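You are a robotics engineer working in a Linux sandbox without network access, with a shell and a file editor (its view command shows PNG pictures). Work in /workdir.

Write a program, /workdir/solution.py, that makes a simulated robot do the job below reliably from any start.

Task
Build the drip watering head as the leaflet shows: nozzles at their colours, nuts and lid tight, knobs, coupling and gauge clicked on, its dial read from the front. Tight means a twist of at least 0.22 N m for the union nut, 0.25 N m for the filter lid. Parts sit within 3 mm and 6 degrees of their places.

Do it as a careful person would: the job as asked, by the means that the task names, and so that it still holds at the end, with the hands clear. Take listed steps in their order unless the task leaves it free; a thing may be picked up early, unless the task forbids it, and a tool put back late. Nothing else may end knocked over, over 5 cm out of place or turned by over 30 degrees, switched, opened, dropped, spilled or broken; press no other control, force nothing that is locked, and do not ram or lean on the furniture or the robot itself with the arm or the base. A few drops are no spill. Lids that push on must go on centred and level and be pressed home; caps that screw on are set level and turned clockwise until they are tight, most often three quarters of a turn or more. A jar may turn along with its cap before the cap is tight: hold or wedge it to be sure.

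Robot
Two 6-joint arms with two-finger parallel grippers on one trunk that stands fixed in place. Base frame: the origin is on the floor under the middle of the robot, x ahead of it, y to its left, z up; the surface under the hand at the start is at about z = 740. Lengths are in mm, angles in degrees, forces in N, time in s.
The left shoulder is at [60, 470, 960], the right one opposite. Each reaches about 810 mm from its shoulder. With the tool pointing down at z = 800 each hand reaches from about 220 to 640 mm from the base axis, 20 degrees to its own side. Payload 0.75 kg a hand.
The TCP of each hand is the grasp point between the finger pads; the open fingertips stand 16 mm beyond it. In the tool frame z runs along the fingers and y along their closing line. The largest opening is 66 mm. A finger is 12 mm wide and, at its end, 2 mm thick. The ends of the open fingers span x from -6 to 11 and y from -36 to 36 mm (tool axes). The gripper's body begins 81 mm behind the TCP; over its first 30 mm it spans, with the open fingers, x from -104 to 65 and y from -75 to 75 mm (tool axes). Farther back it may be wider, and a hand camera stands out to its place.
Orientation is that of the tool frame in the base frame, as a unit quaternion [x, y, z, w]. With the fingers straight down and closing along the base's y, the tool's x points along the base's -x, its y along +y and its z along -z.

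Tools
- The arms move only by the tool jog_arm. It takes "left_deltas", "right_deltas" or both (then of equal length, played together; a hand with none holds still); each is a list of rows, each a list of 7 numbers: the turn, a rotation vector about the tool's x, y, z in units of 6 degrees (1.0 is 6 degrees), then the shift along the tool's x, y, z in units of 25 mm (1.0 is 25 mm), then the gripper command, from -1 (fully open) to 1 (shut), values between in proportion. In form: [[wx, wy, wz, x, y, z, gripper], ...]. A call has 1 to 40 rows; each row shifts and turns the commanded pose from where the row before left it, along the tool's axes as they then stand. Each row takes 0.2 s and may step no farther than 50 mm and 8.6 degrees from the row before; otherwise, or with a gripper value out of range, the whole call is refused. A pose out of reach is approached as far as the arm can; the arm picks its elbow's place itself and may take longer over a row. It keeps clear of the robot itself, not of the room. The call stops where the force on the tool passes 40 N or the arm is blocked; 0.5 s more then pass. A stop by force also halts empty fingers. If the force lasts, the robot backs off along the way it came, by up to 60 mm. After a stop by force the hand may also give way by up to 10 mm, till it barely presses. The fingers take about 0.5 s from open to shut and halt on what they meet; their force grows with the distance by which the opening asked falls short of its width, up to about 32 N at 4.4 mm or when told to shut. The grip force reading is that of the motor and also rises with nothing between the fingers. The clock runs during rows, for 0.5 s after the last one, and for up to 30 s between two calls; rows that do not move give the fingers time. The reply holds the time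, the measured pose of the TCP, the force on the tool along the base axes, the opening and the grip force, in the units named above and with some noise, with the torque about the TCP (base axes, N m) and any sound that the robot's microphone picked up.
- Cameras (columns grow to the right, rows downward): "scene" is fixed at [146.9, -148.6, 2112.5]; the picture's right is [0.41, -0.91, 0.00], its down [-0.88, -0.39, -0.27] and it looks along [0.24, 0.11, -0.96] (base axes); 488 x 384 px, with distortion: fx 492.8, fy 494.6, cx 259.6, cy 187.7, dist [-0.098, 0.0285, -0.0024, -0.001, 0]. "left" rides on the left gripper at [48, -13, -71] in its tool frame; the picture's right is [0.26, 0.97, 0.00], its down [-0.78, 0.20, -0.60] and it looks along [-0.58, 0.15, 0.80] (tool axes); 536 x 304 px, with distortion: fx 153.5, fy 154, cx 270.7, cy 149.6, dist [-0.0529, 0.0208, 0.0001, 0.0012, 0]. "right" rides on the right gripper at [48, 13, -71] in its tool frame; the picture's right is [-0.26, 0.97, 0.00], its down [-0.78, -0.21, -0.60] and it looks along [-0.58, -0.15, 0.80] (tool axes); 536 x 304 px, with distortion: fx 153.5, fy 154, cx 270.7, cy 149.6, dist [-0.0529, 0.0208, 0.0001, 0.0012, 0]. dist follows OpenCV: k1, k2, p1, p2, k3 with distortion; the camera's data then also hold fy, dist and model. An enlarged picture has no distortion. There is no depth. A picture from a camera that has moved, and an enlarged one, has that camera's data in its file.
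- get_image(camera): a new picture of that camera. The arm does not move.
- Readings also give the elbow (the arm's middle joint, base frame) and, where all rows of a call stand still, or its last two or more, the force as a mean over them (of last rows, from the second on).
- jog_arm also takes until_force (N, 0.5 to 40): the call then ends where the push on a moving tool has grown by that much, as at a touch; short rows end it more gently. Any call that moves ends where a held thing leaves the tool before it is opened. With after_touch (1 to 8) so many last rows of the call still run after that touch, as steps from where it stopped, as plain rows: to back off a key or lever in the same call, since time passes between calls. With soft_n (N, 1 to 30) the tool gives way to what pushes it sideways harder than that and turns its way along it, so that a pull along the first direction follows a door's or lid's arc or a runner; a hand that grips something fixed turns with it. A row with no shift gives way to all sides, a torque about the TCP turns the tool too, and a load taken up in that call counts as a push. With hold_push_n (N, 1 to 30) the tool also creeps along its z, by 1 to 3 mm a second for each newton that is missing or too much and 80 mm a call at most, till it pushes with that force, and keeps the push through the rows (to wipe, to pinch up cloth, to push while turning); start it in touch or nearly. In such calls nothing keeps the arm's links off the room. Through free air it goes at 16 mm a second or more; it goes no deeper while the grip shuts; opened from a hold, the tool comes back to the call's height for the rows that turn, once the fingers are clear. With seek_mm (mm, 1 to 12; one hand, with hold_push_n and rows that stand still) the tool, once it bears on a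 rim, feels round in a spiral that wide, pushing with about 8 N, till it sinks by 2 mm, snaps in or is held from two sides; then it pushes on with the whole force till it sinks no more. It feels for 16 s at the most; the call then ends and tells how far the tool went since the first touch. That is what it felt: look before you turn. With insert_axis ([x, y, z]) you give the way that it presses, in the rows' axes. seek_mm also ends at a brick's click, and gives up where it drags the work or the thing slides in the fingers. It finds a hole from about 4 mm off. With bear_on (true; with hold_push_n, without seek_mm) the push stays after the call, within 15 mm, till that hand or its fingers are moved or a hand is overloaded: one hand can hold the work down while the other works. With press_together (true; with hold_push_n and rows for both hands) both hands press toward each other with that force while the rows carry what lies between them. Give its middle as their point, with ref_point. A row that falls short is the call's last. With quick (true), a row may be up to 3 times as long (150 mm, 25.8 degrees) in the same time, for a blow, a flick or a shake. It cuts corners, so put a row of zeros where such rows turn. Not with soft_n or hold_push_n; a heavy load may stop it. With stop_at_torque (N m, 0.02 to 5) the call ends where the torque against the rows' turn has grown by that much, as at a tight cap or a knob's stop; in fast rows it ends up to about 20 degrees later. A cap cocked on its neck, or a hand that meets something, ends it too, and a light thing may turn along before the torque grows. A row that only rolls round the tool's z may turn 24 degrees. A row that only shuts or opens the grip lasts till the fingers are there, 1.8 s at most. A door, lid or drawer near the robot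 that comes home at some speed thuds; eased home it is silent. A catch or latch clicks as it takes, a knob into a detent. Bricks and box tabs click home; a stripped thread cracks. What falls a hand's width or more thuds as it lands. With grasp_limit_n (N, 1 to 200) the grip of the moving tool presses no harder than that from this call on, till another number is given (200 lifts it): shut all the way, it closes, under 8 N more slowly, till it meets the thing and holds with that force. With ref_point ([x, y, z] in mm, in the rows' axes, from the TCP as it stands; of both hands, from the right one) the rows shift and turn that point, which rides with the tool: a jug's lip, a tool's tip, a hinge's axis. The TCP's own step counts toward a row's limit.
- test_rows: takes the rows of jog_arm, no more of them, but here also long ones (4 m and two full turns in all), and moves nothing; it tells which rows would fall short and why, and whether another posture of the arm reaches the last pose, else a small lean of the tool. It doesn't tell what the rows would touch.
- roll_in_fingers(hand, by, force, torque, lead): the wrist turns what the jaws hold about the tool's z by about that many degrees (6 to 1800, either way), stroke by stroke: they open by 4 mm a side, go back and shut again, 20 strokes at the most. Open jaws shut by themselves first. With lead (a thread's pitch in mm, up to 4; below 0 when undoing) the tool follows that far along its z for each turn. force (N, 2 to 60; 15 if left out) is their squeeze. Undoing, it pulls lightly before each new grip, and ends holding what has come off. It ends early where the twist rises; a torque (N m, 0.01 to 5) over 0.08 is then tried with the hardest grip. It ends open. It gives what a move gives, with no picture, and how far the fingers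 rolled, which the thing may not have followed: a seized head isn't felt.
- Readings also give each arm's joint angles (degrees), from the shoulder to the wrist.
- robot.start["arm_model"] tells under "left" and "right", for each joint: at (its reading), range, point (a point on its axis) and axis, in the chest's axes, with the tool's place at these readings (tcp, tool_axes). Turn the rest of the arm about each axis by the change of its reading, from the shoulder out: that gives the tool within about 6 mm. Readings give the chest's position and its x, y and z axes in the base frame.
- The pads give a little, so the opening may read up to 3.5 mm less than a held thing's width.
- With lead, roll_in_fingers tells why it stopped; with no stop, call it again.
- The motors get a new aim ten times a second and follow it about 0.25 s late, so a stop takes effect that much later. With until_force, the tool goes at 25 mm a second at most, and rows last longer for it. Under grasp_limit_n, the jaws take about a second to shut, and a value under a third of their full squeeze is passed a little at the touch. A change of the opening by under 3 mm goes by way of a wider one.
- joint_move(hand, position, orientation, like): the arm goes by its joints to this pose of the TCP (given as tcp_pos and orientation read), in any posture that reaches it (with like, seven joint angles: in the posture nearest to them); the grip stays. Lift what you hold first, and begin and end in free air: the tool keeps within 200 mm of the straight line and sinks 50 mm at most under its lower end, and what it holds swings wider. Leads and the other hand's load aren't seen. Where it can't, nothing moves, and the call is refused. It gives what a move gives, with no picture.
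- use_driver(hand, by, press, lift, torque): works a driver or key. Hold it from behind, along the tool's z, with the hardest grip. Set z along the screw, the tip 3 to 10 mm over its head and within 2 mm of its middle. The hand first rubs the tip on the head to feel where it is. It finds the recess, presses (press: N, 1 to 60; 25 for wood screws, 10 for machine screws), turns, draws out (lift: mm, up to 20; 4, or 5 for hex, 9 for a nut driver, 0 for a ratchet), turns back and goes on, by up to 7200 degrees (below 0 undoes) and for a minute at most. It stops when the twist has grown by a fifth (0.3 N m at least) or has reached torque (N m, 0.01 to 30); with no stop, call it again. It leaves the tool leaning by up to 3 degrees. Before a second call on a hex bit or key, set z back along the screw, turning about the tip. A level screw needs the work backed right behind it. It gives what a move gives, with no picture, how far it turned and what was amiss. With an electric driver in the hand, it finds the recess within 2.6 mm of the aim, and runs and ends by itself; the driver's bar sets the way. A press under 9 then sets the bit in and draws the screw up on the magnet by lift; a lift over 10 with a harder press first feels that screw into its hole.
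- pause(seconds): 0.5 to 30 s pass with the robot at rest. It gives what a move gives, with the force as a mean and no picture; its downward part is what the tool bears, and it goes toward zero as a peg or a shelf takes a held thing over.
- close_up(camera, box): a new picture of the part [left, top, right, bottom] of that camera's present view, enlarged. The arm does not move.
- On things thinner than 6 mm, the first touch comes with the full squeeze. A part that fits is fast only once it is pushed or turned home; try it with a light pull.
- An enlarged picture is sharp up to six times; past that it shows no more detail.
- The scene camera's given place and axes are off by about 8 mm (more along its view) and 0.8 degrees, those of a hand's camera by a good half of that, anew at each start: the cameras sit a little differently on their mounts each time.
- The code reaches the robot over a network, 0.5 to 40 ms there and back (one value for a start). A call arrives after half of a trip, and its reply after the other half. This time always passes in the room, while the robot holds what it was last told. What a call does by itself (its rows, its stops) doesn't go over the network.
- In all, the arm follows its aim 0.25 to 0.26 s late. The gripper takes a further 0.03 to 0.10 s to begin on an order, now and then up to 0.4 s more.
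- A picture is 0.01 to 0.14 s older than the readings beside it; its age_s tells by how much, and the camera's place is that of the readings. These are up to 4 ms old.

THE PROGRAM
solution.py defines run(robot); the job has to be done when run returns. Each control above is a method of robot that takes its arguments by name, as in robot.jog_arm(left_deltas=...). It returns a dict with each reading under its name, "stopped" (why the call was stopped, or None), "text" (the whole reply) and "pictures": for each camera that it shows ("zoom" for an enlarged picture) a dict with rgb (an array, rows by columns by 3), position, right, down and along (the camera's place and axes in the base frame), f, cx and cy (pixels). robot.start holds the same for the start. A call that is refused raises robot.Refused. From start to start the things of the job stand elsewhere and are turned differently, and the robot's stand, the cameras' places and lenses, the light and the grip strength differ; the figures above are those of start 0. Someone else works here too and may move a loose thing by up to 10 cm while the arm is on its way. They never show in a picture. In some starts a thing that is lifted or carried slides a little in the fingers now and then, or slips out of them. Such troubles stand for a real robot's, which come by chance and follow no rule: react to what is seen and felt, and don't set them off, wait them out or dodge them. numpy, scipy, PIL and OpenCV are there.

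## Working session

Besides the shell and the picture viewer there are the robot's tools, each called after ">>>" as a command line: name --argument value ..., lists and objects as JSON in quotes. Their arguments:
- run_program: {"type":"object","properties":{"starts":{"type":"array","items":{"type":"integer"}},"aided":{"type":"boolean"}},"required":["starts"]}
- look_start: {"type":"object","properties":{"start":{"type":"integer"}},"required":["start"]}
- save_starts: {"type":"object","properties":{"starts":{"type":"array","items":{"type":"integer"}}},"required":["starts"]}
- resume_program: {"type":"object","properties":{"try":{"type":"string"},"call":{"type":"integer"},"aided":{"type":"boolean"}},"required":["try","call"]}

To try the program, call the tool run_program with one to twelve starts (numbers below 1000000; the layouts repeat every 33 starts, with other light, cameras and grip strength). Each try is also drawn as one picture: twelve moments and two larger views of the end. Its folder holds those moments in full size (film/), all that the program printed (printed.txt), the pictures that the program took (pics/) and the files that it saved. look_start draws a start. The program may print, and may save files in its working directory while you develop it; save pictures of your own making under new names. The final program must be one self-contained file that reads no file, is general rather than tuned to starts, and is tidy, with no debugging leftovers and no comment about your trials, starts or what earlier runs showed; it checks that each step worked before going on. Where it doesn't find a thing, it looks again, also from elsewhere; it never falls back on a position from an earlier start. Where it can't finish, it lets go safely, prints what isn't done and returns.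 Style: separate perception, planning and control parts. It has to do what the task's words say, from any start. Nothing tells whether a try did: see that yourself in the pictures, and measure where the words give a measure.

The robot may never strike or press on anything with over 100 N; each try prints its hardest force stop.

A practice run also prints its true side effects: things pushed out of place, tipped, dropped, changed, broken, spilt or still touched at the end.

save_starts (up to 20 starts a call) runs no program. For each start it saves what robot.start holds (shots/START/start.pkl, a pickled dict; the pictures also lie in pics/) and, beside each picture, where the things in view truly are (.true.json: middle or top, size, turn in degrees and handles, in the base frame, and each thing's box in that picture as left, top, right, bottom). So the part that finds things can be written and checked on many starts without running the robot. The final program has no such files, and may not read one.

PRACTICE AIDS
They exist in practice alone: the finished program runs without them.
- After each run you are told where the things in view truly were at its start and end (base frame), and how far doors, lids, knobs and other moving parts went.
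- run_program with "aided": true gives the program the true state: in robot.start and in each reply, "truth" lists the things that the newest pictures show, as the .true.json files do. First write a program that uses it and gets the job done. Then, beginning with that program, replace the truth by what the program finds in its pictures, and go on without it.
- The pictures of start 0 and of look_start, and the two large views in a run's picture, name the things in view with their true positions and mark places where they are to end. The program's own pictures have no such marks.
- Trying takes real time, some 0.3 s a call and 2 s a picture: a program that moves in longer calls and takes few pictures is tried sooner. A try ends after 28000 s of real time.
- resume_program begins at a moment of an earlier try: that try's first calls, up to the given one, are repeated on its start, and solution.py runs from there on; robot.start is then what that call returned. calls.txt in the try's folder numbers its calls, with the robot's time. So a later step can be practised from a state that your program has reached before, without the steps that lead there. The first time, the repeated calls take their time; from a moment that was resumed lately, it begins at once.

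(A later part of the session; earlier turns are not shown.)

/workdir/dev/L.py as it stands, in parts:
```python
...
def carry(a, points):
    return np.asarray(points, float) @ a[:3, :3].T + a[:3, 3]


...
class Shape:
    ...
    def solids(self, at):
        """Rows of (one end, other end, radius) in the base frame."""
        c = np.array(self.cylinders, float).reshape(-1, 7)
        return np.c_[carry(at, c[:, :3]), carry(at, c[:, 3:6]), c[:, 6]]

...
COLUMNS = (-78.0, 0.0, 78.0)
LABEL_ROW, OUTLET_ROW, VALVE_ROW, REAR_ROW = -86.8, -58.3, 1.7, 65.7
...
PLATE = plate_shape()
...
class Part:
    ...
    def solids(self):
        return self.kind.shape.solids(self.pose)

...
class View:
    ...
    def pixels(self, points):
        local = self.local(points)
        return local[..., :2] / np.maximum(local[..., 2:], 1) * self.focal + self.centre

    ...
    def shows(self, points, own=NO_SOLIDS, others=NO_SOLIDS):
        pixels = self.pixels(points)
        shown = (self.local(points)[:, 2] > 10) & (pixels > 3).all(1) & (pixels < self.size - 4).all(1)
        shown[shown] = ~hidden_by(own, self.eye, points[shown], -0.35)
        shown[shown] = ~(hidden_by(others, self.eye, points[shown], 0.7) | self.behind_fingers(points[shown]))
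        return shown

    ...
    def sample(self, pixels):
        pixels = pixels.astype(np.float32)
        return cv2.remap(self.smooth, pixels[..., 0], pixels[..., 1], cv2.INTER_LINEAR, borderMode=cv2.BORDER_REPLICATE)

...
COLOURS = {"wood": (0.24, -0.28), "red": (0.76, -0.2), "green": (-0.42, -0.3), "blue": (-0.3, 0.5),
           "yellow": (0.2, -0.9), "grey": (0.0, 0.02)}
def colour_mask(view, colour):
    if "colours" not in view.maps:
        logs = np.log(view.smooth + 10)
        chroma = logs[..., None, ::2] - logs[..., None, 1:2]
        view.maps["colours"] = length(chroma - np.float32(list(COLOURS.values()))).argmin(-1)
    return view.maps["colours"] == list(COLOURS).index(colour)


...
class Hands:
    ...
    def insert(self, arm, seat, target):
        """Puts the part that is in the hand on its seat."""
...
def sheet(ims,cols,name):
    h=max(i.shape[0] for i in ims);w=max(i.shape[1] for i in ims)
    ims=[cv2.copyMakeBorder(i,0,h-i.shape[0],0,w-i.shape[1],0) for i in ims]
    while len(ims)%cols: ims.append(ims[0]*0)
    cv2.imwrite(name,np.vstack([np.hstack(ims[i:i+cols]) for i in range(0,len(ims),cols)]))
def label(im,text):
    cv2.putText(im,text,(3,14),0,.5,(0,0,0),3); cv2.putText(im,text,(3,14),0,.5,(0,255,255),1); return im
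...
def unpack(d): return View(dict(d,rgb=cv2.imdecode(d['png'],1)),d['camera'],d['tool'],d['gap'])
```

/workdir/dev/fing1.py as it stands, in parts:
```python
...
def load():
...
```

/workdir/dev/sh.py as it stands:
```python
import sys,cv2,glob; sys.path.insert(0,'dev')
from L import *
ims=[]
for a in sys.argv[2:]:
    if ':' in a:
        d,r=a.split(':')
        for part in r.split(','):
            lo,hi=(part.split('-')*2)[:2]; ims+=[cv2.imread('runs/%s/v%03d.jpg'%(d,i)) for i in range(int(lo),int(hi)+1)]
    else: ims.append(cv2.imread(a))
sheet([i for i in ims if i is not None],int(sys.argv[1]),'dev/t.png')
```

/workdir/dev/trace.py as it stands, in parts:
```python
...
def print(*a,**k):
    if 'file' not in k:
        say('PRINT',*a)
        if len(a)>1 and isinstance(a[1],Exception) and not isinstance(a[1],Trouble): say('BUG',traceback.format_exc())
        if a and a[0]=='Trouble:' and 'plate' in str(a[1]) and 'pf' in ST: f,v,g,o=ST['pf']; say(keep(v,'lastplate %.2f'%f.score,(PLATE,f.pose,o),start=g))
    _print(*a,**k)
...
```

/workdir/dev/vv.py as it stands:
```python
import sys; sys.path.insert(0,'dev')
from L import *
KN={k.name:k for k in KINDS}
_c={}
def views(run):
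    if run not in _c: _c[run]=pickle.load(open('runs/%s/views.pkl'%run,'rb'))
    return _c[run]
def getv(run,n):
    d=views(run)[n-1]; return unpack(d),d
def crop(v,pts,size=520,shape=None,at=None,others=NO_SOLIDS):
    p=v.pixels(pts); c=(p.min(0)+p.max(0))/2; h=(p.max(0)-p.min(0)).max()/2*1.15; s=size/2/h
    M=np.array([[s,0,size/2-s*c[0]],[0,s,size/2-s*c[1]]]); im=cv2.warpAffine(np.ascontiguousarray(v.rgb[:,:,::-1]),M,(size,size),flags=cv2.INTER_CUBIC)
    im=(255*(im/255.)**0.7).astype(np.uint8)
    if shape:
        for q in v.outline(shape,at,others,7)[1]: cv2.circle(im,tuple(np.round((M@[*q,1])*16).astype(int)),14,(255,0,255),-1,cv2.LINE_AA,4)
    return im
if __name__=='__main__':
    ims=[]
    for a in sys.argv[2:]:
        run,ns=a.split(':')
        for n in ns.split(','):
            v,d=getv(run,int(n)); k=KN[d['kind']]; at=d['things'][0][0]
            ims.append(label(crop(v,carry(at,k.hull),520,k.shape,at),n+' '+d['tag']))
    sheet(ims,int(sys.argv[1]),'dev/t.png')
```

```bash
cd /workdir; for s in 225 229; do echo "#### $s"; sed -n '1,101p' runs/034_start$s/log.txt | grep -v '  plate ' | cut -c1-520 | head -60; done
```

```text
#### 225
   3.4 mount 1.00 [ 49.81 -11.62 -69.73]
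   3.4 mount 0.95 [ 50.07  14.74 -76.41]
   7.1 find_plate 0.88 624 [550.  33. 748.] v1
  41.7 find_parts ['lid 0.98 [ 506 -163  762]', 'coupling 0.68 [ 526 -276  777]'] v10
  44.5 find_parts ['gasket 0.90 [ 436 -272  759]', 'lid 1.00 [ 504 -164  763]', 'coupling 0.65 [ 526 -276  775]'] v11
  47.6 find_parts [] v12
  50.1 find_parts ['lid 1.00 [ 504 -163  764]', 'coupling 0.83 [ 526 -276  774]'] v13
  53.6 find_parts ['gauge 0.95 [ 425 -270  768]', 'gasket 0.94 [ 437 -274  755]', 'lid 1.00 [ 503 -165  763]', 'coupling 0.65 [ 525 -277  775]'] v14
  56.6 find_parts ['gauge 0.49 [ 425 -261  769]', 'gasket 0.91 [ 437 -274  756]', 'lid 1.00 [ 504 -164  764]', 'coupling 0.70 [ 526 -277  775]'] v15
  61.2 find_parts [] v16
  64.0 find_parts [] v17
  67.5 find_parts ['coupling 0.86 [ 527 -275  775]'] v18
  71.7 find_parts ['gasket 0.98 [ 438 -274  753]'] v19
  78.3 find_parts ['nut 1.00 [570 256 757]', 'knob 1.00 [641 262 755]', 'knob 1.00 [640 332 756]', 'nozzle 0.94 [503 264 764]'] v20
  81.1 find_parts [] v21
  87.5 find_parts ['gauge 0.49 [ 427 -285  770]', 'gasket 0.87 [ 437 -271  756]'] v22
  93.5 find_parts ['nozzle 0.74 [497 327 773]', 'seal 0.83 [434 259 759]', 'seal 0.79 [435 330 756]', 'nozzle 0.55 [498 258 772]'] v23
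  99.4 find_parts [] v24
 102.5 find_parts [] v25
 106.1 find_parts [] v26
 112.1 find_parts [] v27
 116.8 find_parts [] v28
 122.2 find_parts ['seal 0.78 [435 260 757]', 'seal 0.91 [433 329 758]', 'seal 0.82 [435 400 756]'] v29
 126.1 find_parts ['nut 0.93 [570 407 758]', 'nut 0.98 [569 333 761]', 'nut 1.00 [569 259 761]', 'knob 1.00 [638 403 757]', 'knob 0.97 [638 333 757]', 'knob 1.00 [638 263 755]'] v30
 130.5 find_parts [] v31
 134.0 find_parts ['nut 1.00 [567 407 760]', 'nut 1.00 [566 333 761]', 'nut 1.00 [567 258 758]', 'nozzle 0.80 [499 332 769]', 'seal 0.95 [434 403 751]', 'knob 0.96 [638 403 754]', 'knob 0.96 [638 332 755]', 'knob 1.00 [638 261 755]', 'nozzle 0.88 [499 403 769]', 'nozzle 0.82 [500 261 765]'] v32
 137.0 find_parts ['nut 0.96 [566 406 758]', 'nut 0.98 [565 332 759]', 'nozzle 0.69 [500 331 767]', 'seal 1.00 [435 402 751]', 'seal 1.00 [435 331 752]', 'seal 0.96 [436 259 748]', 'nozzle 0.79 [500 402 766]', 'nozzle 0.69 [495 263 774]'] v33
 140.0 find_parts ['seal 0.96 [429 401 760]', 'seal 0.84 [431 331 756]', 'seal 0.80 [430 262 758]', 'nozzle 0.61 [500 400 766]'] v34
 143.7 find_parts ['knob 0.86 [636 404 755]'] v35
 145.9 find_parts ['nut 1.00 [567 409 760]', 'nut 0.98 [567 335 760]', 'knob 1.00 [636 403 756]', 'knob 0.97 [636 332 756]'] v36
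 150.2 find_parts [] v37
 155.4 find_parts ['lid 0.98 [ 503 -166  764]', 'coupling 0.75 [ 526 -276  773]'] v38
 158.0 find_parts ['gasket 0.85 [ 435 -273  757]', 'lid 0.95 [ 503 -166  763]', 'coupling 0.72 [ 524 -277  775]'] v39
 161.8 find_parts ['nut 0.47 [397  89 771]L'] v40
 165.6 find_parts ['gauge 0.85 [ 424 -285  764]', 'gasket 1.00 [ 436 -271  755]', 'lid 0.97 [ 503 -165  762]', 'coupling 0.60 [ 525 -277  774]'] v41
 169.7 find_parts [] v42
 174.0 find_parts [] v43
 177.2 find_parts [] v44
 181.0 find_parts ['lid 0.98 [ 503 -165  762]'] v45
 185.6 find_parts ['coupling 0.74 [ 527 -272  772]'] v46
 189.9 find_parts ['gasket 0.95 [ 438 -274  753]', 'coupling 0.66 [ 524 -278  775]'] v47
 193.1 find_parts ['gasket 0.74 [ 437 -271  753]'] v48
 196.6 find_parts ['gasket 0.65 [ 437 -270  758]'] v49
 201.7 find_parts [] v50
 206.4 find_parts [] v51
 209.3 find_parts [] v52
 214.2 find_parts [] v53
 219.1 find_parts [] v54
 227.9 find_parts ['nut 0.88 [571 405 758]', 'nut 0.97 [570 329 759]', 'nut 1.00 [570 256 759]', 'knob 0.96 [641 406 756]', 'knob 1.00 [641 335 756]', 'knob 0.97 [640 264 756]', 'nozzle 0.92 [503 270 765]'] v55
 230.8 find_parts ['nut 0.97 [570 331 757]', 'nut 1.00 [570 257 756]', 'nozzle 0.73 [507 343 758]L', 'seal 0.56 [436 405 755]', 'seal 0.85 [435 330 759]', 'seal 0.87 [435 262 757]', 'knob 0.95 [640 333 756]', 'knob 0.96 [640 263 755]', 'nozzle 0.57 [503 406 768]', 'nozzle 0.70 [504 266 765]'] v56
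 233.8 find_parts ['nut 0.80 [571 255 754]', 'nozzle 0.58 [516 342 756]L', 'seal 0.47 [437 403 755]', 'seal 0.49 [436 331 757]', 'seal 0.83 [435 261 757]', 'nozzle 0.58 [504 262 767]'] v57
 236.4 find_parts ['seal 0.79 [434 329 757]', 'seal 0.54 [436 259 756]'] v58
 238.6 find_parts [] v59
 242.7 find_parts ['nut 1.00 [566 407 759]', 'nut 1.00 [565 333 760]', 'seal 0.87 [434 404 754]', 'knob 0.93 [637 403 754]', 'knob 1.00 [636 333 754]', 'knob 0.97 [636 263 755]', 'nozzle 0.94 [499 405 766]'] v60
 246.4 find_parts ['knob 0.92 [637 405 756]'] v61
 250.4 find_parts ['nut 0.87 [566 331 755]', 'seal 0.88 [430 401 759]', 'nozzle 0.94 [502 331 764]', 'seal 0.93 [430 331 759]', 'knob 1.00 [636 331 755]', 'nozzle 0.74 [503 403 764]'] v62
 254.0 find_parts ['seal 0.74 [433 328 757]', 'nozzle 0.52 [490 259 774]'] v63
 254.0 READY Mark(x=np.float64(538.0030535489303), y=np.float64(47.78759638301549), z=740.0, yaw=np.float64(-90.46692197817353)) ['red', 'blue', 'yellow'] 15 ['lid 1.00 [ 504 -164  763]', 'nut 1.00 [570 256 757]', 'knob 1.00 [641 262 755]', 'knob 1.00 [640 332 756]', 'knob 1.00 [638 403 757]', 'nut 1.00 [567 407 760]', 'nut 1.00 [566 333 761]', 'seal 1.00 [435 402 751]', 'seal 1.00 [435 331 752]', 'gasket 1.00 [ 436 -271  755]', 'seal 0.96 [436 259 748]', 'nozzle 0.94 [499 405 766]', 'nozzle 0.94 [503 264 764]', 'n
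 254.0 ===== filter screen 0 call 137 real 260
 254.0  drag [-114.     -3.89    0.  ] Mark(x=np.float64(538.0030535489303), y=np.float64(47.78759638301549), z=740.0, yaw=np.float64(-90.46692197817353))
#### 229
   3.4 mount 0.98 [ 47.6  -15.26 -69.14]
   3.4 mount 0.96 [ 50.    12.12 -71.61]
   7.1 find_plate 0.85 689 [448.  37. 742.] v1
  41.5 find_parts ['gasket 0.79 [ 452 -258  761]', 'lid 0.99 [ 541 -169  765]', 'coupling 0.79 [ 541 -263  777]'] v10
  43.8 find_parts ['gasket 0.80 [ 452 -260  757]'] v11
  46.8 find_parts ['gauge 0.67 [ 624 -206  770]', 'gasket 0.79 [ 452 -256  760]', 'lid 0.98 [ 541 -167  765]', 'coupling 0.85 [ 542 -262  776]'] v12
  50.2 find_parts ['gasket 0.74 [ 453 -261  755]'] v13
  53.5 find_parts ['lid 0.93 [ 540 -167  765]'] v14
  57.1 find_parts [] v15
  59.9 find_parts ['coupling 0.85 [ 543 -263  774]'] v16
  64.5 find_parts ['gasket 0.79 [ 452 -259  756]'] v17
  67.9 find_parts [] v18
  70.7 find_parts [] v19
  75.1 find_parts ['nut 0.60 [563 239 758]', 'knob 0.58 [660 252 755]', 'knob 0.80 [642 337 755]'] v20
  80.1 find_parts ['gasket 0.69 [ 453 -260  757]', 'coupling 0.82 [ 542 -266  776]'] v21
  86.5 find_parts ['nut 0.94 [573 329 759]', 'nut 0.54 [565 237 761]', 'nozzle 0.88 [506 335 763]', 'seal 0.92 [440 263 752]', 'knob 0.96 [644 332 755]', 'knob 0.92 [644 403 754]', 'nozzle 0.91 [505 263 766]'] v22
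  95.1 find_parts [] v23
  99.4 find_parts [] v24
 103.2 find_parts [] v25
 110.0 find_parts ['nozzle 0.61 [500 329 773]', 'seal 0.80 [441 263 752]', 'seal 0.84 [441 334 752]', 'nozzle 0.74 [507 406 766]', 'nozzle 0.57 [505 262 768]'] v26
 112.6 find_parts ['seal 0.76 [437 262 758]', 'seal 0.65 [441 333 753]', 'seal 0.73 [438 401 757]'] v27
 116.4 find_parts ['nut 0.91 [585 409 761]', 'nut 0.84 [571 330 760]', 'nut 0.78 [564 239 761]', 'knob 0.93 [659 247 755]', 'knob 1.00 [641 402 755]', 'knob 1.00 [641 331 756]'] v28
 121.8 find_parts [] v29
 125.4 find_parts ['nut 0.90 [570 331 762]', 'nut 0.98 [564 239 759]', 'nozzle 0.84 [504 329 764]', 'seal 0.97 [438 401 754]', 'seal 0.92 [438 330 754]', 'knob 0.96 [641 400 756]', 'knob 0.96 [642 329 754]', 'nozzle 0.76 [503 401 770]', 'nozzle 0.81 [504 257 764]'] v30
 128.5 find_parts ['nozzle 0.72 [505 328 765]', 'seal 1.00 [439 400 753]', 'seal 1.00 [439 328 751]', 'seal 0.86 [440 256 750]', 'nozzle 0.76 [504 400 767]', 'nozzle 0.83 [505 256 764]'] v31
 131.5 find_parts ['seal 0.78 [438 399 755]', 'seal 0.86 [436 330 759]', 'seal 0.80 [437 259 756]', 'nozzle 0.54 [507 398 766]'] v32
 135.3 find_parts ['knob 0.97 [640 400 756]', 'knob 0.89 [640 330 757]'] v33
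 138.1 find_parts [] v34
 143.2 find_parts [] v35
 148.4 find_parts ['gauge 0.46 [ 623 -210  768]', 'gasket 0.78 [ 451 -259  758]', 'lid 0.99 [ 540 -170  763]', 'coupling 0.81 [ 541 -264  775]'] v36
 150.8 find_parts ['gasket 0.81 [ 452 -259  755]', 'lid 0.95 [ 541 -171  762]', 'coupling 0.74 [ 541 -265  776]'] v37
 154.1 find_parts ['lid 0.96 [ 539 -168  764]'] v38
 156.3 find_parts ['lid 0.94 [ 540 -169  763]'] v39
 159.8 find_parts ['gasket 0.80 [ 453 -259  754]'] v40
 163.6 find_parts ['lid 0.96 [ 543 -169  763]', 'coupling 0.86 [ 543 -262  772]'] v41
 167.7 find_parts [] v42
 171.2 find_parts ['gasket 0.82 [ 453 -260  754]', 'coupling 0.87 [ 542 -266  773]'] v43
 176.9 find_parts [] v44
 181.4 find_parts ['gasket 0.76 [ 454 -259  756]', 'coupling 0.83 [ 543 -264  774]'] v45
 185.2 find_parts [] v46
 188.7 find_parts ['gasket 0.81 [ 453 -259  756]'] v47
 191.0 find_parts [] v48
 199.0 find_parts [] v49
 207.6 find_parts [] v50
 212.4 find_parts [] v51
 220.7 find_parts ['nozzle 0.70 [504 333 768]', 'seal 0.57 [440 406 755]', 'seal 0.71 [438 332 759]', 'seal 0.84 [438 263 758]', 'knob 0.87 [662 249 756]', 'nozzle 0.59 [514 273 754]L'] v52
 223.8 find_parts ['nut 0.87 [587 412 757]', 'nut 0.92 [571 329 760]', 'nut 0.73 [564 238 759]', 'nozzle 0.75 [505 345 757]L', 'knob 0.92 [643 404 754]', 'knob 0.96 [642 333 755]', 'knob 0.96 [659 248 756]', 'nozzle 0.85 [503 266 765]'] v53
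 228.5 find_parts ['seal 0.71 [438 402 756]', 'seal 0.63 [438 332 757]', 'seal 0.77 [437 262 756]', 'nozzle 0.49 [508 404 767]', 'nozzle 0.64 [505 262 768]'] v54
 232.0 find_parts ['seal 0.84 [438 403 750]', 'nozzle 0.87 [504 331 765]', 'knob 1.00 [642 331 753]', 'nozzle 0.92 [504 403 766]'] v55
 236.0 find_parts [] v56
 240.6 find_parts ['nut 0.85 [585 411 759]', 'knob 0.97 [639 401 757]'] v57
 244.9 find_parts [] v58
 244.9 READY Mark(x=np.float64(446.06728304400633), y=np.float64(48.947975869714526), z=740.0, yaw=np.float64(-95.4089924387603)) ['red', 'blue', 'yellow'] 16 ['knob 1.00 [641 402 755]', 'knob 1.00 [641 331 756]', 'seal 1.00 [439 400 753]', 'seal 1.00 [439 328 751]', 'lid 0.99 [ 540 -170  763]', 'nut 0.98 [564 239 759]', 'knob 0.96 [659 248 756]', 'nut 0.94 [573 329 759]', 'nozzle 0.92 [504 403 766]', 'seal 0.92 [440 263 752]', 'nut 0.91 [585 409 761]', 'nozzle 0.91 [505 263 766]', 'nozzle 0.88 [506 335 763]', 'cou
 244.9 ===== filter screen 0 call 127 real 249
 244.9  drag [-136.07   -8.95    0.  ] Mark(x=np.float64(446.06728304400633), y=np.float64(48.947975869714526), z=740.0, yaw=np.float64(-95.4089924387603))
 255.6   settle [ 0.5 -0.5  1.3 -0.5 -0.2 -0.3]
 260.4   sunk [-0.8 -1.   0.2 -0.2  0.1 -0. ]
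 265.4   sunk [ 0.3  0.2 -0.5 -0.   0.2 -0.1]
 268.7    pull [(array([387., 131., 784.]), 25.8, [16.9, -14.8, -11.3]), (array([492., -40., 789.]), 27.3, [20.0, 15.8, -11.7])]
 270.2    pull [(array([368., 130., 784.]), 25.8, [15.4, -11.2, -9.3]), (array([472., -42., 789.]), 27.3, [19.7, 15.5, -13.7])]
```

```bash
cd /workdir; grep -n 'READY' runs/034_start225/log.txt runs/034_start229/log.txt | cut -c1-1200; grep -i 'screen' runs/034_start225/printed.txt | head; ls runs/034_start225 | grep -v '^v' | head -30; python3 dev/sh.py 3 034_start225:11,13,14,18,38,46 034_start229:10,12,16,36,41,43
```

```text
runs/034_start225/log.txt:66: 254.0 READY Mark(x=np.float64(538.0030535489303), y=np.float64(47.78759638301549), z=740.0, yaw=np.float64(-90.46692197817353)) ['red', 'blue', 'yellow'] 15 ['lid 1.00 [ 504 -164  763]', 'nut 1.00 [570 256 757]', 'knob 1.00 [641 262 755]', 'knob 1.00 [640 332 756]', 'knob 1.00 [638 403 757]', 'nut 1.00 [567 407 760]', 'nut 1.00 [566 333 761]', 'seal 1.00 [435 402 751]', 'seal 1.00 [435 331 752]', 'gasket 1.00 [ 436 -271  755]', 'seal 0.96 [436 259 748]', 'nozzle 0.94 [499 405 766]', 'nozzle 0.94 [503 264 764]', 'nozzle 0.94 [502 331 764]', 'coupling 0.86 [ 527 -275  775]'] [(array([ 367.17, -655.43]), array([581.29, -80.12])), (array([385.19, 182.55]), array([695.3 , 779.73]))]
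runs/034_start229/log.txt:61: 244.9 READY Mark(x=np.float64(446.06728304400633), y=np.float64(48.947975869714526), z=740.0, yaw=np.float64(-95.4089924387603)) ['red', 'blue', 'yellow'] 16 ['knob 1.00 [641 402 755]', 'knob 1.00 [641 331 756]', 'seal 1.00 [439 400 753]', 'seal 1.00 [439 328 751]', 'lid 0.99 [ 540 -170  763]', 'nut 0.98 [564 239 759]', 'knob 0.96 [659 248 756]', 'nut 0.94 [573 329 759]', 'nozzle 0.92 [504 403 766]', 'seal 0.92 [440 263 752]', 'nut 0.91 [585 409 761]', 'nozzle 0.91 [505 263 766]', 'nozzle 0.88 [506 335 763]', 'coupling 0.87 [ 542 -266  773]', 'gasket 0.82 [ 453 -260  754]', 'gauge 0.67 [ 624 -206  770]'] [(array([ 383.82, -643.88]), array([686.  , -86.27])), (array([389.26, 166.12]), array([713.89, 782.62]))]
Trouble: the filter screen is not seen between the fingers
calls.txt
film
film.png
log.txt
pics
printed.txt
solution.py
state1027.pkl
state1098.pkl
state1345.pkl
state137.pkl
state1380.pkl
state1413.pkl
state1454.pkl
state1484.pkl
state1521.pkl
state1554.pkl
state1583.pkl
state1614.pkl
state1653.pkl
state1695.pkl
state1722.pkl
state1792.pkl
state1872.pkl
state714.pkl
state764.pkl
state797.pkl
state831.pkl
state877.pkl
state958.pkl
```

View /workdir/dev/t.png

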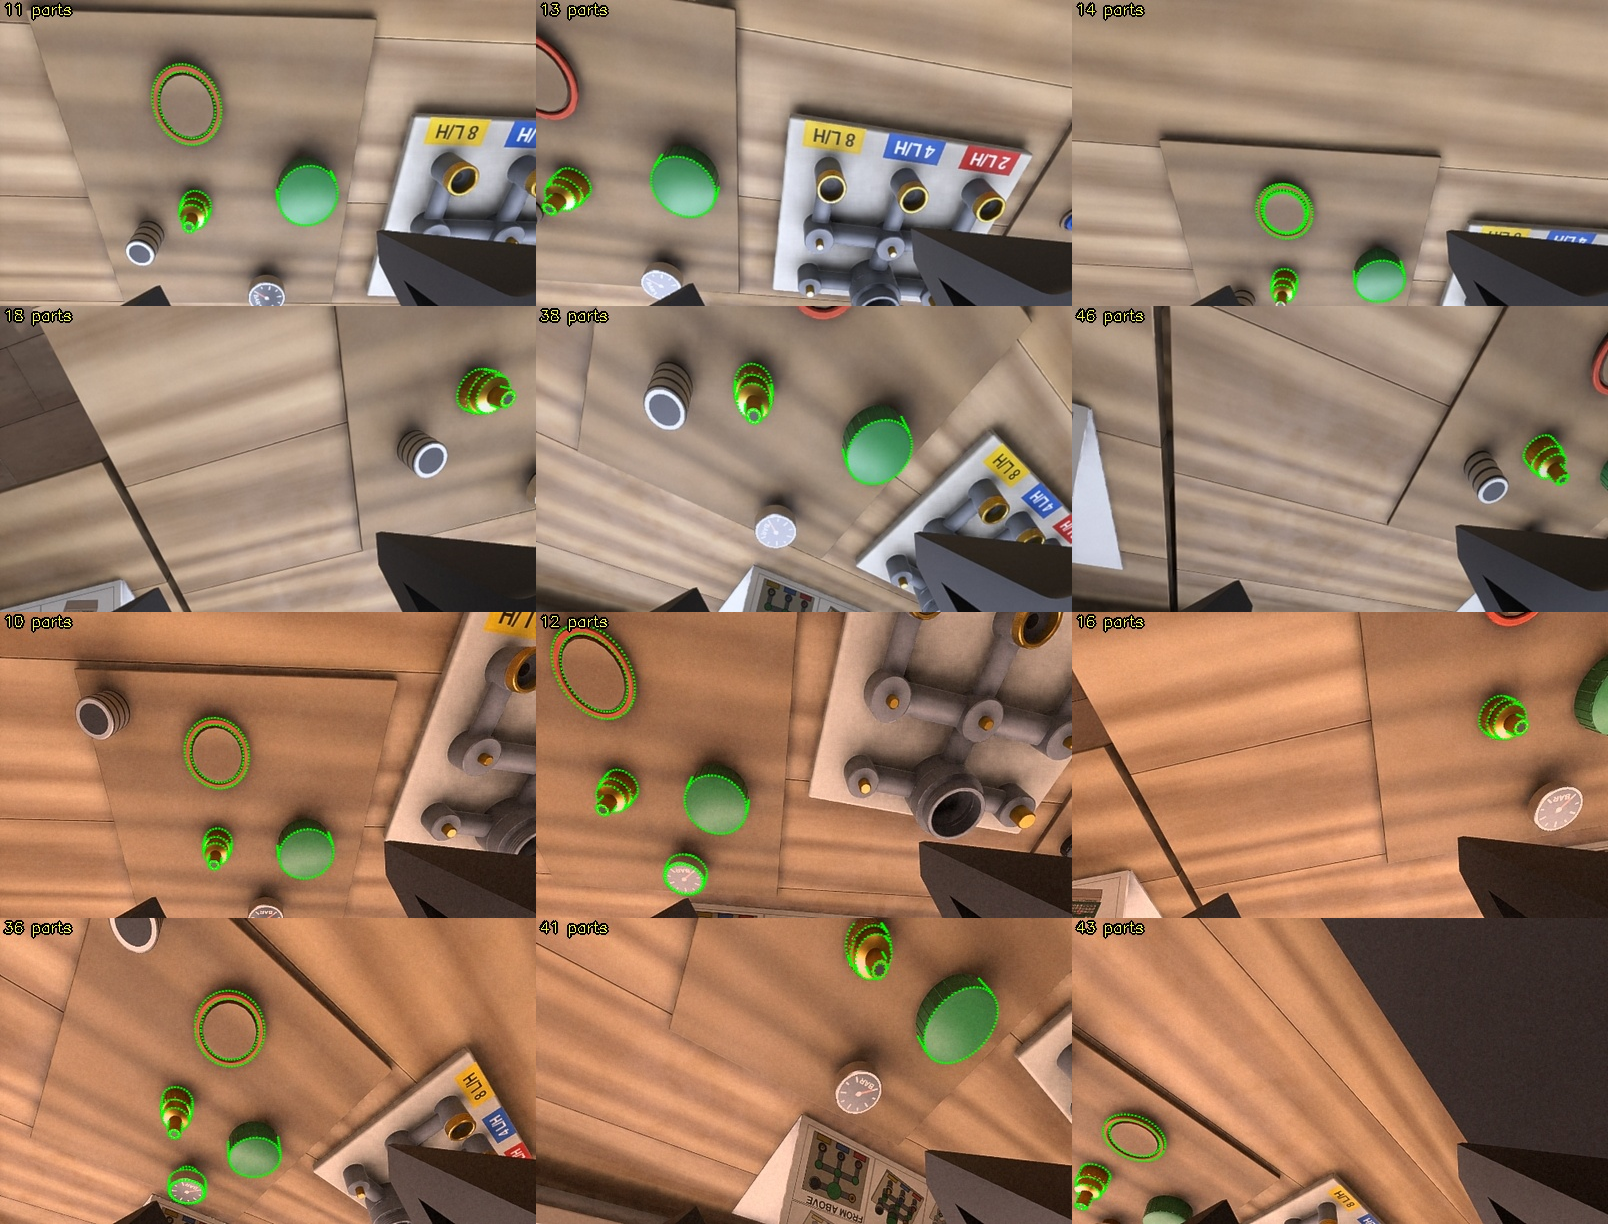

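```bash
cd /workdir; export OMP_NUM_THREADS=1 OPENBLAS_NUM_THREADS=1; cat > dev/w1.py <<'E'
import sys,glob; sys.path.insert(0,'dev')
from L import *
def chroma(c): l=np.log(c+10); return l[...,::2]-l[...,1:2]
SL=np.array([(x,y,15) for x in range(-112,113,8) for y in range(-70,95,8)],float)
PIPE=np.array([(x,y,38.3) for x in list(range(-60,-34,3))+list(range(34,60,3)) for y in (VALVE_ROW,REAR_ROW)],float)
out={}
for d in sorted(glob.glob('runs/0[23]*_start*')):
    try: V=pickle.load(open(d+'/views.pkl','rb'))
    except Exception: continue
    P=[v for v in V if v['tag'].startswith('plate')][:8]
    if len(P)<8 or not V[0]['tag'].startswith('find'): continue
    s=d.split('start')[1]
    for hand,vs in (('L',P[:4]),('R',P[4:])):
        rows=[]
        for dd in vs:
            v=unpack(dd); at=dd['things'][0][0]; own=PLATE.solids(at)
            def col(pts,own=own):
                p=carry(at,pts); p=p[v.shows(p,own)]
                return np.median(v.sample(v.pixels(p)[None])[0],0) if len(p)>3 else np.full(3,np.nan)
            lab=[col(np.array([(x+c,LABEL_ROW+y,15) for x in (-25,-23,23,25) for y in range(-6,7,3)],float)) for c in COLUMNS]
            wood=col(np.array([(x,y,0) for x in range(-110,111,10) for y in (-160,-145,-130,-115)],float))
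            rows.append([col(SL),col(PIPE),wood,*lab])
        rows=np.array(rows); out[s,hand]=rows; m=np.nanmedian(chroma(rows),0)
        print(s,hand,'slab',m[0],'±%.2f'%np.nanstd(chroma(rows[:,0]),0).max(),'br',np.nanmedian(rows[:,0],0).round(),'pipe',m[1]-m[0],'wood',m[2]-m[0],'labels',*sorted((m[3:]-m[0]).round(2).tolist()))
    del V
pickle.dump(out,open('dev/wb.pkl','wb'))
E
python3 dev/w1.py 2>&1 | grep -v Warn
```

```text
0 L slab [ 0.02 -0.03] ±0.00 br [175. 172. 167.] pipe [-0.04  0.09] wood [ 0.13 -0.18] labels [-0.4, 0.57] [0.14, -1.12] [0.8, 0.03]
0 R slab [ 0.01 -0.06] ±0.01 br [172. 171. 161.] pipe [-0.04  0.09] wood [ 0.15 -0.18] labels [-0.43, 0.58] [0.12, -0.75] [0.93, -0.02]
11 L slab [ 0.06 -0.07] ±0.01 br [174. 164. 151.] pipe [-0.04  0.09] wood [ 0.17 -0.21] labels [-0.44, 0.59] [0.12, -1.07] [1.0, -0.02]
11 R slab [ 0.06 -0.05] ±0.01 br [172. 161. 152.] pipe [-0.05  0.09] wood [ 0.19 -0.23] labels [-0.5, 0.61] [0.13, -1.3] [1.06, -0.06]
101 L slab [ 0.06 -0.06] ±0.00 br [165. 156. 147.] pipe [-0.04  0.09] wood [ 0.16 -0.19] labels [-0.42, 0.6] [0.14, -1.11] [0.81, 0.02]
101 R slab [ 0.04 -0.02] ±0.01 br [223. 213. 206.] pipe [-0.03  0.08] wood [ 0.15 -0.21] labels [-0.41, 0.59] [-0.04, -0.8] [0.97, -0.04]
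107 L slab [ 0.03 -0.04] ±0.01 br [220. 214. 205.] pipe [-0.03  0.09] wood [ 0.12 -0.16] labels [-0.43, 0.57] [-0.02, -0.82] [1.12, -0.05]
107 R slab [ 0.07 -0.08] ±0.00 br [206. 191. 175.] pipe [-0.04  0.08] wood [ 0.17 -0.22] labels [-0.4, 0.56] [0.05, -0.77] [1.05, -0.04]
111 L slab [-0.02 -0.05] ±0.01 br [158. 162. 153.] pipe [-0.05  0.1 ] wood [ 0.12 -0.14] labels [-0.36, 0.53] [0.12, -0.9] [0.69, 0.04]
111 R slab [ 0.   -0.04] ±0.01 br [154. 154. 147.] pipe [-0.05  0.1 ] wood [ 0.14 -0.18] labels [-0.3799999952316284, 0.550000011920929] [0.14000000059604645, -1.2100000381469727] [0.7200000286102295, 0.019999999552965164]
115 L slab [ 0.02 -0.03] ±0.02 br [205. 201. 195.] pipe [-0.04  0.1 ] wood [ 0.14 -0.16] labels [-0.3400000035762787, 0.5] [-0.009999999776482582, -0.5699999928474426] [0.9300000071525574, -0.019999999552965164]
115 R slab [ 0.   -0.02] ±0.01 br [167. 166. 162.] pipe [-0.04  0.1 ] wood [ 0.13 -0.15] labels [-0.31, 0.47] [0.06, -0.56] [0.83, 0.03]
122 L slab [ 0.04 -0.06] ±0.00 br [182. 173. 163.] pipe [-0.04  0.09] wood [ 0.16 -0.2 ] labels [-0.43, 0.59] [0.11, -1.08] [1.02, -0.02]
122 R slab [ 0.06 -0.06] ±0.01 br [176. 165. 156.] pipe [-0.04  0.08] wood [ 0.16 -0.19] labels [-0.44, 0.59] [0.12, -0.92] [1.03, -0.04]
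133 L slab [ 0.05 -0.06] ±0.01 br [160. 152. 142.] pipe [-0.04  0.09] wood [ 0.13 -0.14] labels [-0.29, 0.47] [0.1, -0.84] [0.61, 0.02]
133 R slab [ 0.02 -0.07] ±0.00 br [161. 159. 147.] pipe [-0.05  0.09] wood [ 0.14 -0.17] labels [-0.3499999940395355, 0.5400000214576721] [0.10000000149011612, -1.0] [0.6800000071525574, 0.019999999552965164]
101 L slab [ 0.05 -0.05] ±0.00 br [165. 156. 148.] pipe [-0.04  0.09] wood [ 0.16 -0.19] labels [-0.42, 0.58] [0.14, -1.12] [0.81, 0.02]
101 R slab [ 0.04 -0.02] ±0.01 br [223. 213. 206.] pipe [-0.04  0.08] wood [ 0.15 -0.2 ] labels [-0.41, 0.59] [-0.03, -0.81] [0.98, -0.03]
107 L slab [ 0.03 -0.05] ±0.01 br [220. 214. 205.] pipe [-0.04  0.09] wood [ 0.12 -0.16] labels [-0.43, 0.58] [-0.02, -0.81] [1.12, -0.05]
107 R slab [ 0.07 -0.08] ±0.01 br [205. 190. 175.] pipe [-0.04  0.09] wood [ 0.17 -0.23] labels [-0.4, 0.56] [0.05, -0.75] [1.04, -0.04]
122 L slab [ 0.04 -0.06] ±0.00 br [181. 172. 162.] pipe [-0.05  0.08] wood [ 0.16 -0.21] labels [-0.44, 0.58] [0.11, -1.1] [1.02, -0.02]
122 R slab [ 0.06 -0.06] ±0.01 br [176. 165. 155.] pipe [-0.04  0.09] wood [ 0.16 -0.2 ] labels [-0.43, 0.59] [0.11, -0.93] [1.03, -0.05]
135 L slab [-0.02  0.  ] ±0.01 br [193. 198. 199.] pipe [-0.04  0.09] wood [ 0.16 -0.21] labels [-0.44, 0.58] [0.11, -1.13] [0.81, 0.03]
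135 R slab [-0.01  0.  ] ±0.01 br [184. 186. 187.] pipe [-0.04  0.09] wood [ 0.14 -0.19] labels [-0.46, 0.6] [0.12, -0.85] [0.97, -0.03]
139 L slab [ 0.04 -0.06] ±0.00 br [166. 159. 149.] pipe [-0.05  0.09] wood [ 0.13 -0.15] labels [-0.34, 0.51] [0.07, -0.71] [0.72, 0.03]
139 R slab [ 0.01 -0.06] ±0.01 br [176. 173. 161.] pipe [-0.04  0.09] wood [ 0.15 -0.19] labels [-0.38999998569488525, 0.5600000023841858] [0.11999999731779099, -1.190000057220459] [0.7200000286102295, 0.009999999776482582]
146 L slab [ 0.1  -0.09] ±0.01 br [190. 171. 156.] pipe [-0.04  0.09] wood [ 0.13 -0.14] labels [-0.34, 0.51] [0.01, -0.73] [0.71, 0.03]
146 R slab [ 0.02 -0.02] ±0.00 br [192. 188. 183.] pipe [-0.04  0.09] wood [ 0.14 -0.18] labels [-0.4099999964237213, 0.5699999928474426] [0.07999999821186066, -1.1100000143051147] [0.7200000286102295, 0.019999999552965164]
151 L slab [ 0.03 -0.04] ±0.01 br [171. 166. 159.] pipe [-0.04  0.1 ] wood [ 0.15 -0.19] labels [-0.4000000059604645, 0.5699999928474426] [0.10000000149011612, -0.7099999785423279] [1.0399999618530273, -0.05000000074505806]
151 R slab [ 0.04 -0.06] ±0.01 br [171. 164. 155.] pipe [-0.05  0.09] wood [ 0.13 -0.14] labels [-0.32, 0.5] [0.02, -0.56] [0.85, 0.02]
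157 L slab [0.01 0.  ] ±0.00 br [135. 134. 135.] pipe [-0.05  0.09] wood [ 0.12 -0.13] labels [-0.25999999046325684, 0.4399999976158142] [0.07000000029802322, -0.6299999952316284] [0.6399999856948853, 0.019999999552965164]
157 R slab [-0.01  0.01] ±0.01 br [186. 187. 188.] pipe [-0.04  0.1 ] wood [ 0.12 -0.14] labels [-0.27000001072883606, 0.4099999964237213] [0.019999999552965164, -0.5600000023841858] [0.699999988079071, 0.029999999329447746]
162 L slab [ 0.04 -0.05] ±0.01 br [209. 199. 189.] pipe [-0.04  0.08] wood [ 0.13 -0.17] labels [-0.41, 0.56] [0.04, -0.86] [0.83, 0.02]
162 R slab [ 0.   -0.03] ±0.01 br [206. 204. 198.] pipe [-0.04  0.09] wood [ 0.14 -0.19] labels [-0.41, 0.57] [-0.0, -0.59] [1.04, -0.03]
166 L slab [ 0.06 -0.08] ±0.01 br [180. 170. 158.] pipe [-0.04  0.09] wood [ 0.12 -0.13] labels [-0.28, 0.45] [0.05, -0.66] [0.53, 0.03]
166 R slab [ 0.08 -0.08] ±0.00 br [199. 181. 167.] pipe [-0.04  0.09] wood [ 0.13 -0.16] labels [-0.3400000035762787, 0.5099999904632568] [0.009999999776482582, -0.7900000214576721] [0.5899999737739563, 0.029999999329447746]
200 L slab [ 0.04 -0.06] ±0.00 br [171. 164. 154.] pipe [-0.05  0.09] wood [ 0.16 -0.2 ] labels [-0.41, 0.59] [0.13, -1.11] [0.81, 0.02]
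200 R slab [ 0.03 -0.04] ±0.01 br [183. 178. 169.] pipe [-0.04  0.09] wood [ 0.14 -0.2 ] labels [-0.4, 0.59] [0.13, -0.87] [0.89, -0.03]
201 L slab [ 0.05 -0.08] ±0.01 br [197. 186. 171.] pipe [-0.04  0.09] wood [ 0.17 -0.21] labels [-0.4, 0.58] [0.11, -1.0] [0.82, 0.02]
201 R slab [ 0.08 -0.09] ±0.00 br [180. 164. 149.] pipe [-0.04  0.1 ] wood [ 0.14 -0.2 ] labels [-0.49, 0.62] [0.12, -0.9] [1.02, -0.06]
202 L slab [ 0.03 -0.04] ±0.01 br [207. 199. 191.] pipe [-0.04  0.09] wood [ 0.15 -0.19] labels [-0.44, 0.58] [0.07, -0.96] [1.13, -0.05]
202 R slab [ 0.06 -0.05] ±0.01 br [214. 202. 191.] pipe [-0.04  0.09] wood [ 0.16 -0.21] labels [-0.42, 0.57] [0.06, -0.81] [1.01, -0.04]
203 L slab [0.01 0.02] ±0.01 br [182. 180. 183.] pipe [-0.04  0.09] wood [ 0.13 -0.18] labels [-0.4, 0.57] [0.13, -1.04] [0.86, 0.03]
203 R slab [-0.02  0.03] ±0.01 br [170. 172. 176.] pipe [-0.05  0.08] wood [ 0.14 -0.18] labels [-0.41, 0.58] [0.12, -0.85] [0.99, -0.02]
205 L slab [-0.03 -0.01] ±0.01 br [174. 180. 177.] pipe [-0.04  0.09] wood [ 0.13 -0.14] labels [-0.34, 0.5] [0.05, -0.69] [0.72, 0.03]
205 R slab [-0.01 -0.01] ±0.01 br [173. 174. 174.] pipe [-0.04  0.09] wood [ 0.15 -0.18] labels [-0.3799999952316284, 0.550000011920929] [0.12999999523162842, -1.1799999475479126] [0.6800000071525574, 0.0]
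207 L slab [ 0.04 -0.06] ±0.01 br [168. 161. 152.] pipe [-0.04  0.09] wood [ 0.16 -0.19] labels [-0.45, 0.6] [0.12, -1.05] [1.15, -0.06]
207 R slab [-0.01 -0.05] ±0.00 br [171. 173. 164.] pipe [-0.04  0.1 ] wood [ 0.18 -0.22] labels [-0.43, 0.59] [0.12, -0.93] [1.03, -0.04]
208 L slab [ 0.03 -0.03] ±0.01 br [208. 203. 195.] pipe [-0.05  0.09] wood [ 0.15 -0.23] labels [-0.44, 0.59] [0.06, -1.04] [0.93, 0.0]
208 R slab [ 0.   -0.02] ±0.01 br [91. 91. 89.] pipe [-0.04  0.1 ] wood [ 0.16 -0.22] labels [-0.48, 0.61] [0.12, -1.03] [1.04, -0.04]
209 L slab [ 0.02 -0.01] ±0.01 br [174. 170. 168.] pipe [-0.04  0.09] wood [ 0.17 -0.21] labels [-0.47, 0.59] [0.13, -1.06] [1.13, -0.06]
209 R slab [ 0.01 -0.01] ±0.01 br [161. 159. 157.] pipe [-0.05  0.09] wood [ 0.18 -0.22] labels [-0.48, 0.62] [0.13, -1.25] [1.04, -0.05]
211 L slab [ 0.01 -0.02] ±0.01 br [202. 200. 196.] pipe [-0.04  0.09] wood [ 0.13 -0.17] labels [-0.45, 0.58] [0.06, -1.03] [0.98, -0.01]
211 R slab [0. 0.] ±0.01 br [210. 209. 209.] pipe [-0.04  0.08] wood [ 0.17 -0.22] labels [-0.43, 0.57] [0.02, -0.79] [1.0, -0.03]
212 L slab [0. 0.] ±0.01 br [211. 210. 212.] pipe [-0.04  0.1 ] wood [ 0.13 -0.12] labels [-0.32, 0.38] [0.01, -0.56] [0.65, 0.05]
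212 R slab [0.02 0.01] ±0.01 br [199. 195. 196.] pipe [-0.04  0.08] wood [ 0.14 -0.17] labels [-0.3799999952316284, 0.550000011920929] [0.07000000029802322, -1.0299999713897705] [0.6600000262260437, 0.009999999776482582]
220 L slab [ 0.04 -0.03] ±0.01 br [174. 166. 163.] pipe [-0.05  0.09] wood [ 0.12 -0.15] labels [-0.32, 0.48] [0.06, -0.78] [0.7, 0.03]
220 R slab [ 0.02 -0.02] ±0.00 br [174. 170. 165.] pipe [-0.04  0.09] wood [ 0.15 -0.18] labels [-0.3799999952316284, 0.550000011920929] [0.11999999731779099, -1.1299999952316284] [0.6899999976158142, 0.009999999776482582]
221 L slab [ 0.03 -0.03] ±0.00 br [191. 186. 181.] pipe [-0.04  0.09] wood [ 0.15 -0.2 ] labels [-0.43, 0.59] [0.11, -1.09] [0.92, 0.01]
221 R slab [-0.01 -0.01] ±0.01 br [172. 172. 171.] pipe [-0.04  0.09] wood [ 0.14 -0.21] labels [-0.45, 0.59] [0.11, -0.92] [1.03, -0.04]
222 L slab [ 0.04 -0.02] ±0.01 br [180. 173. 169.] pipe [-0.04  0.09] wood [ 0.15 -0.19] labels [-0.42, 0.58] [0.12, -1.03] [1.12, -0.03]
222 R slab [ 0.   -0.02] ±0.01 br [194. 191. 188.] pipe [-0.04  0.09] wood [ 0.16 -0.22] labels [-0.44, 0.58] [0.11, -0.83] [1.02, -0.04]
223 L slab [ 0.05 -0.07] ±0.01 br [170. 162. 149.] pipe [-0.04  0.09] wood [ 0.12 -0.12] labels [-0.25, 0.44999998807907104] [0.03999999910593033, -0.5899999737739563] [0.6499999761581421, 0.0]
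223 R slab [ 0.06 -0.07] ±0.01 br [179. 169. 156.] pipe [-0.04  0.09] wood [ 0.12 -0.13] labels [-0.25, 0.4399999976158142] [0.019999999552965164, -0.5299999713897705] [0.699999988079071, 0.019999999552965164]
224 L slab [ 0.02 -0.02] ±0.00 br [178. 175. 171.] pipe [-0.04  0.09] wood [ 0.17 -0.22] labels [-0.44, 0.58] [0.13, -1.08] [1.01, -0.02]
224 R slab [ 0.04 -0.02] ±0.01 br [166. 160. 156.] pipe [-0.04  0.09] wood [ 0.16 -0.21] labels [-0.44, 0.59] [0.11, -0.9] [1.03, -0.03]
225 L slab [ 0.03 -0.03] ±0.01 br [172. 164. 160.] pipe [-0.04  0.09] wood [ 0.14 -0.18] labels [-0.43, 0.59] [0.13, -1.1] [0.89, 0.0]
225 R slab [-0.01  0.04] ±0.00 br [177. 179. 186.] pipe [-0.04  0.08] wood [ 0.17 -0.2 ] labels [-0.44, 0.59] [0.13, -0.88] [1.02, -0.02]
226 L slab [ 0.03 -0.04] ±0.01 br [166. 161. 155.] pipe [-0.04  0.09] wood [ 0.17 -0.22] labels [-0.41, 0.58] [0.14, -1.11] [0.82, 0.02]
226 R slab [ 0.   -0.01] ±0.01 br [197. 196. 195.] pipe [-0.04  0.09] wood [ 0.16 -0.2 ] labels [-0.46, 0.6] [0.12, -1.04] [0.92, -0.03]
227 L slab [ 0.02 -0.07] ±0.01 br [157. 154. 143.] pipe [-0.04  0.09] wood [ 0.16 -0.21] labels [-0.43, 0.61] [0.14, -1.05] [0.99, -0.0]
227 R slab [ 0.1  -0.12] ±0.00 br [167. 151. 133.] pipe [-0.03  0.1 ] wood [ 0.17 -0.21] labels [-0.48, 0.62] [0.1, -1.03] [1.1, -0.06]
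228 L slab [ 0.07 -0.09] ±0.00 br [178. 164. 150.] pipe [-0.04  0.09] wood [ 0.14 -0.18] labels [-0.4, 0.58] [0.13, -1.1] [0.83, 0.01]
228 R slab [-0.02 -0.03] ±0.01 br [172. 174. 168.] pipe [-0.03  0.09] wood [ 0.14 -0.22] labels [-0.42, 0.59] [0.09, -0.85] [1.03, -0.05]
229 L slab [-0.   -0.01] ±0.00 br [174. 174. 172.] pipe [-0.05  0.09] wood [ 0.17 -0.2 ] labels [-0.45, 0.59] [0.14, -1.06] [1.04, -0.02]
229 R slab [ 0.21 -0.15] ±0.01 br [175. 140. 119.] pipe [-0.04  0.1 ] wood [ 0.16 -0.23] labels [-0.48, 0.62] [0.14, -1.28] [1.06, -0.05]
```

```bash
cd /workdir; export OMP_NUM_THREADS=1 OPENBLAS_NUM_THREADS=1; cat > dev/w2.py <<'E'
from vv import *
WB=pickle.load(open('dev/wb.pkl','rb'))
NEW={"wood": (0.19, -0.23), "red": (0.73, -0.16), "green": (-0.45, -0.26), "blue": (-0.33, 0.54),"yellow": (0.17, -0.86), "grey": (-0.03, 0.06)}
PAL=np.array([(90,140,180),(0,0,255),(0,200,0),(255,0,0),(0,255,255),(200,200,200)],np.uint8)
ims=[]
for a in sys.argv[1:]:
    run,hand,ns=a.split(':')
    for n in ns.split(','):
        v,d=getv(run,int(n)); colour_mask(v,'grey'); m0=PAL[v.maps['colours']]
        w=np.nanmedian(WB[run.split('start')[1],hand][:,0],0); old=dict(COLOURS); COLOURS.update(NEW)
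        v.smooth=v.smooth*np.float32(w[1]/w); v.maps={}; colour_mask(v,'grey'); m1=PAL[v.maps['colours']]; COLOURS.update(old)
        ims+=[label(v.smooth[:,:,::-1].clip(0,255).astype(np.uint8).copy(),run+':'+n),m0,m1]
sheet(ims,3,'dev/t.png')
E
python3 dev/w2.py 034_start225:R:11,38 034_start229:R:10 034_start223:R:10
```

```text
(no output)
```

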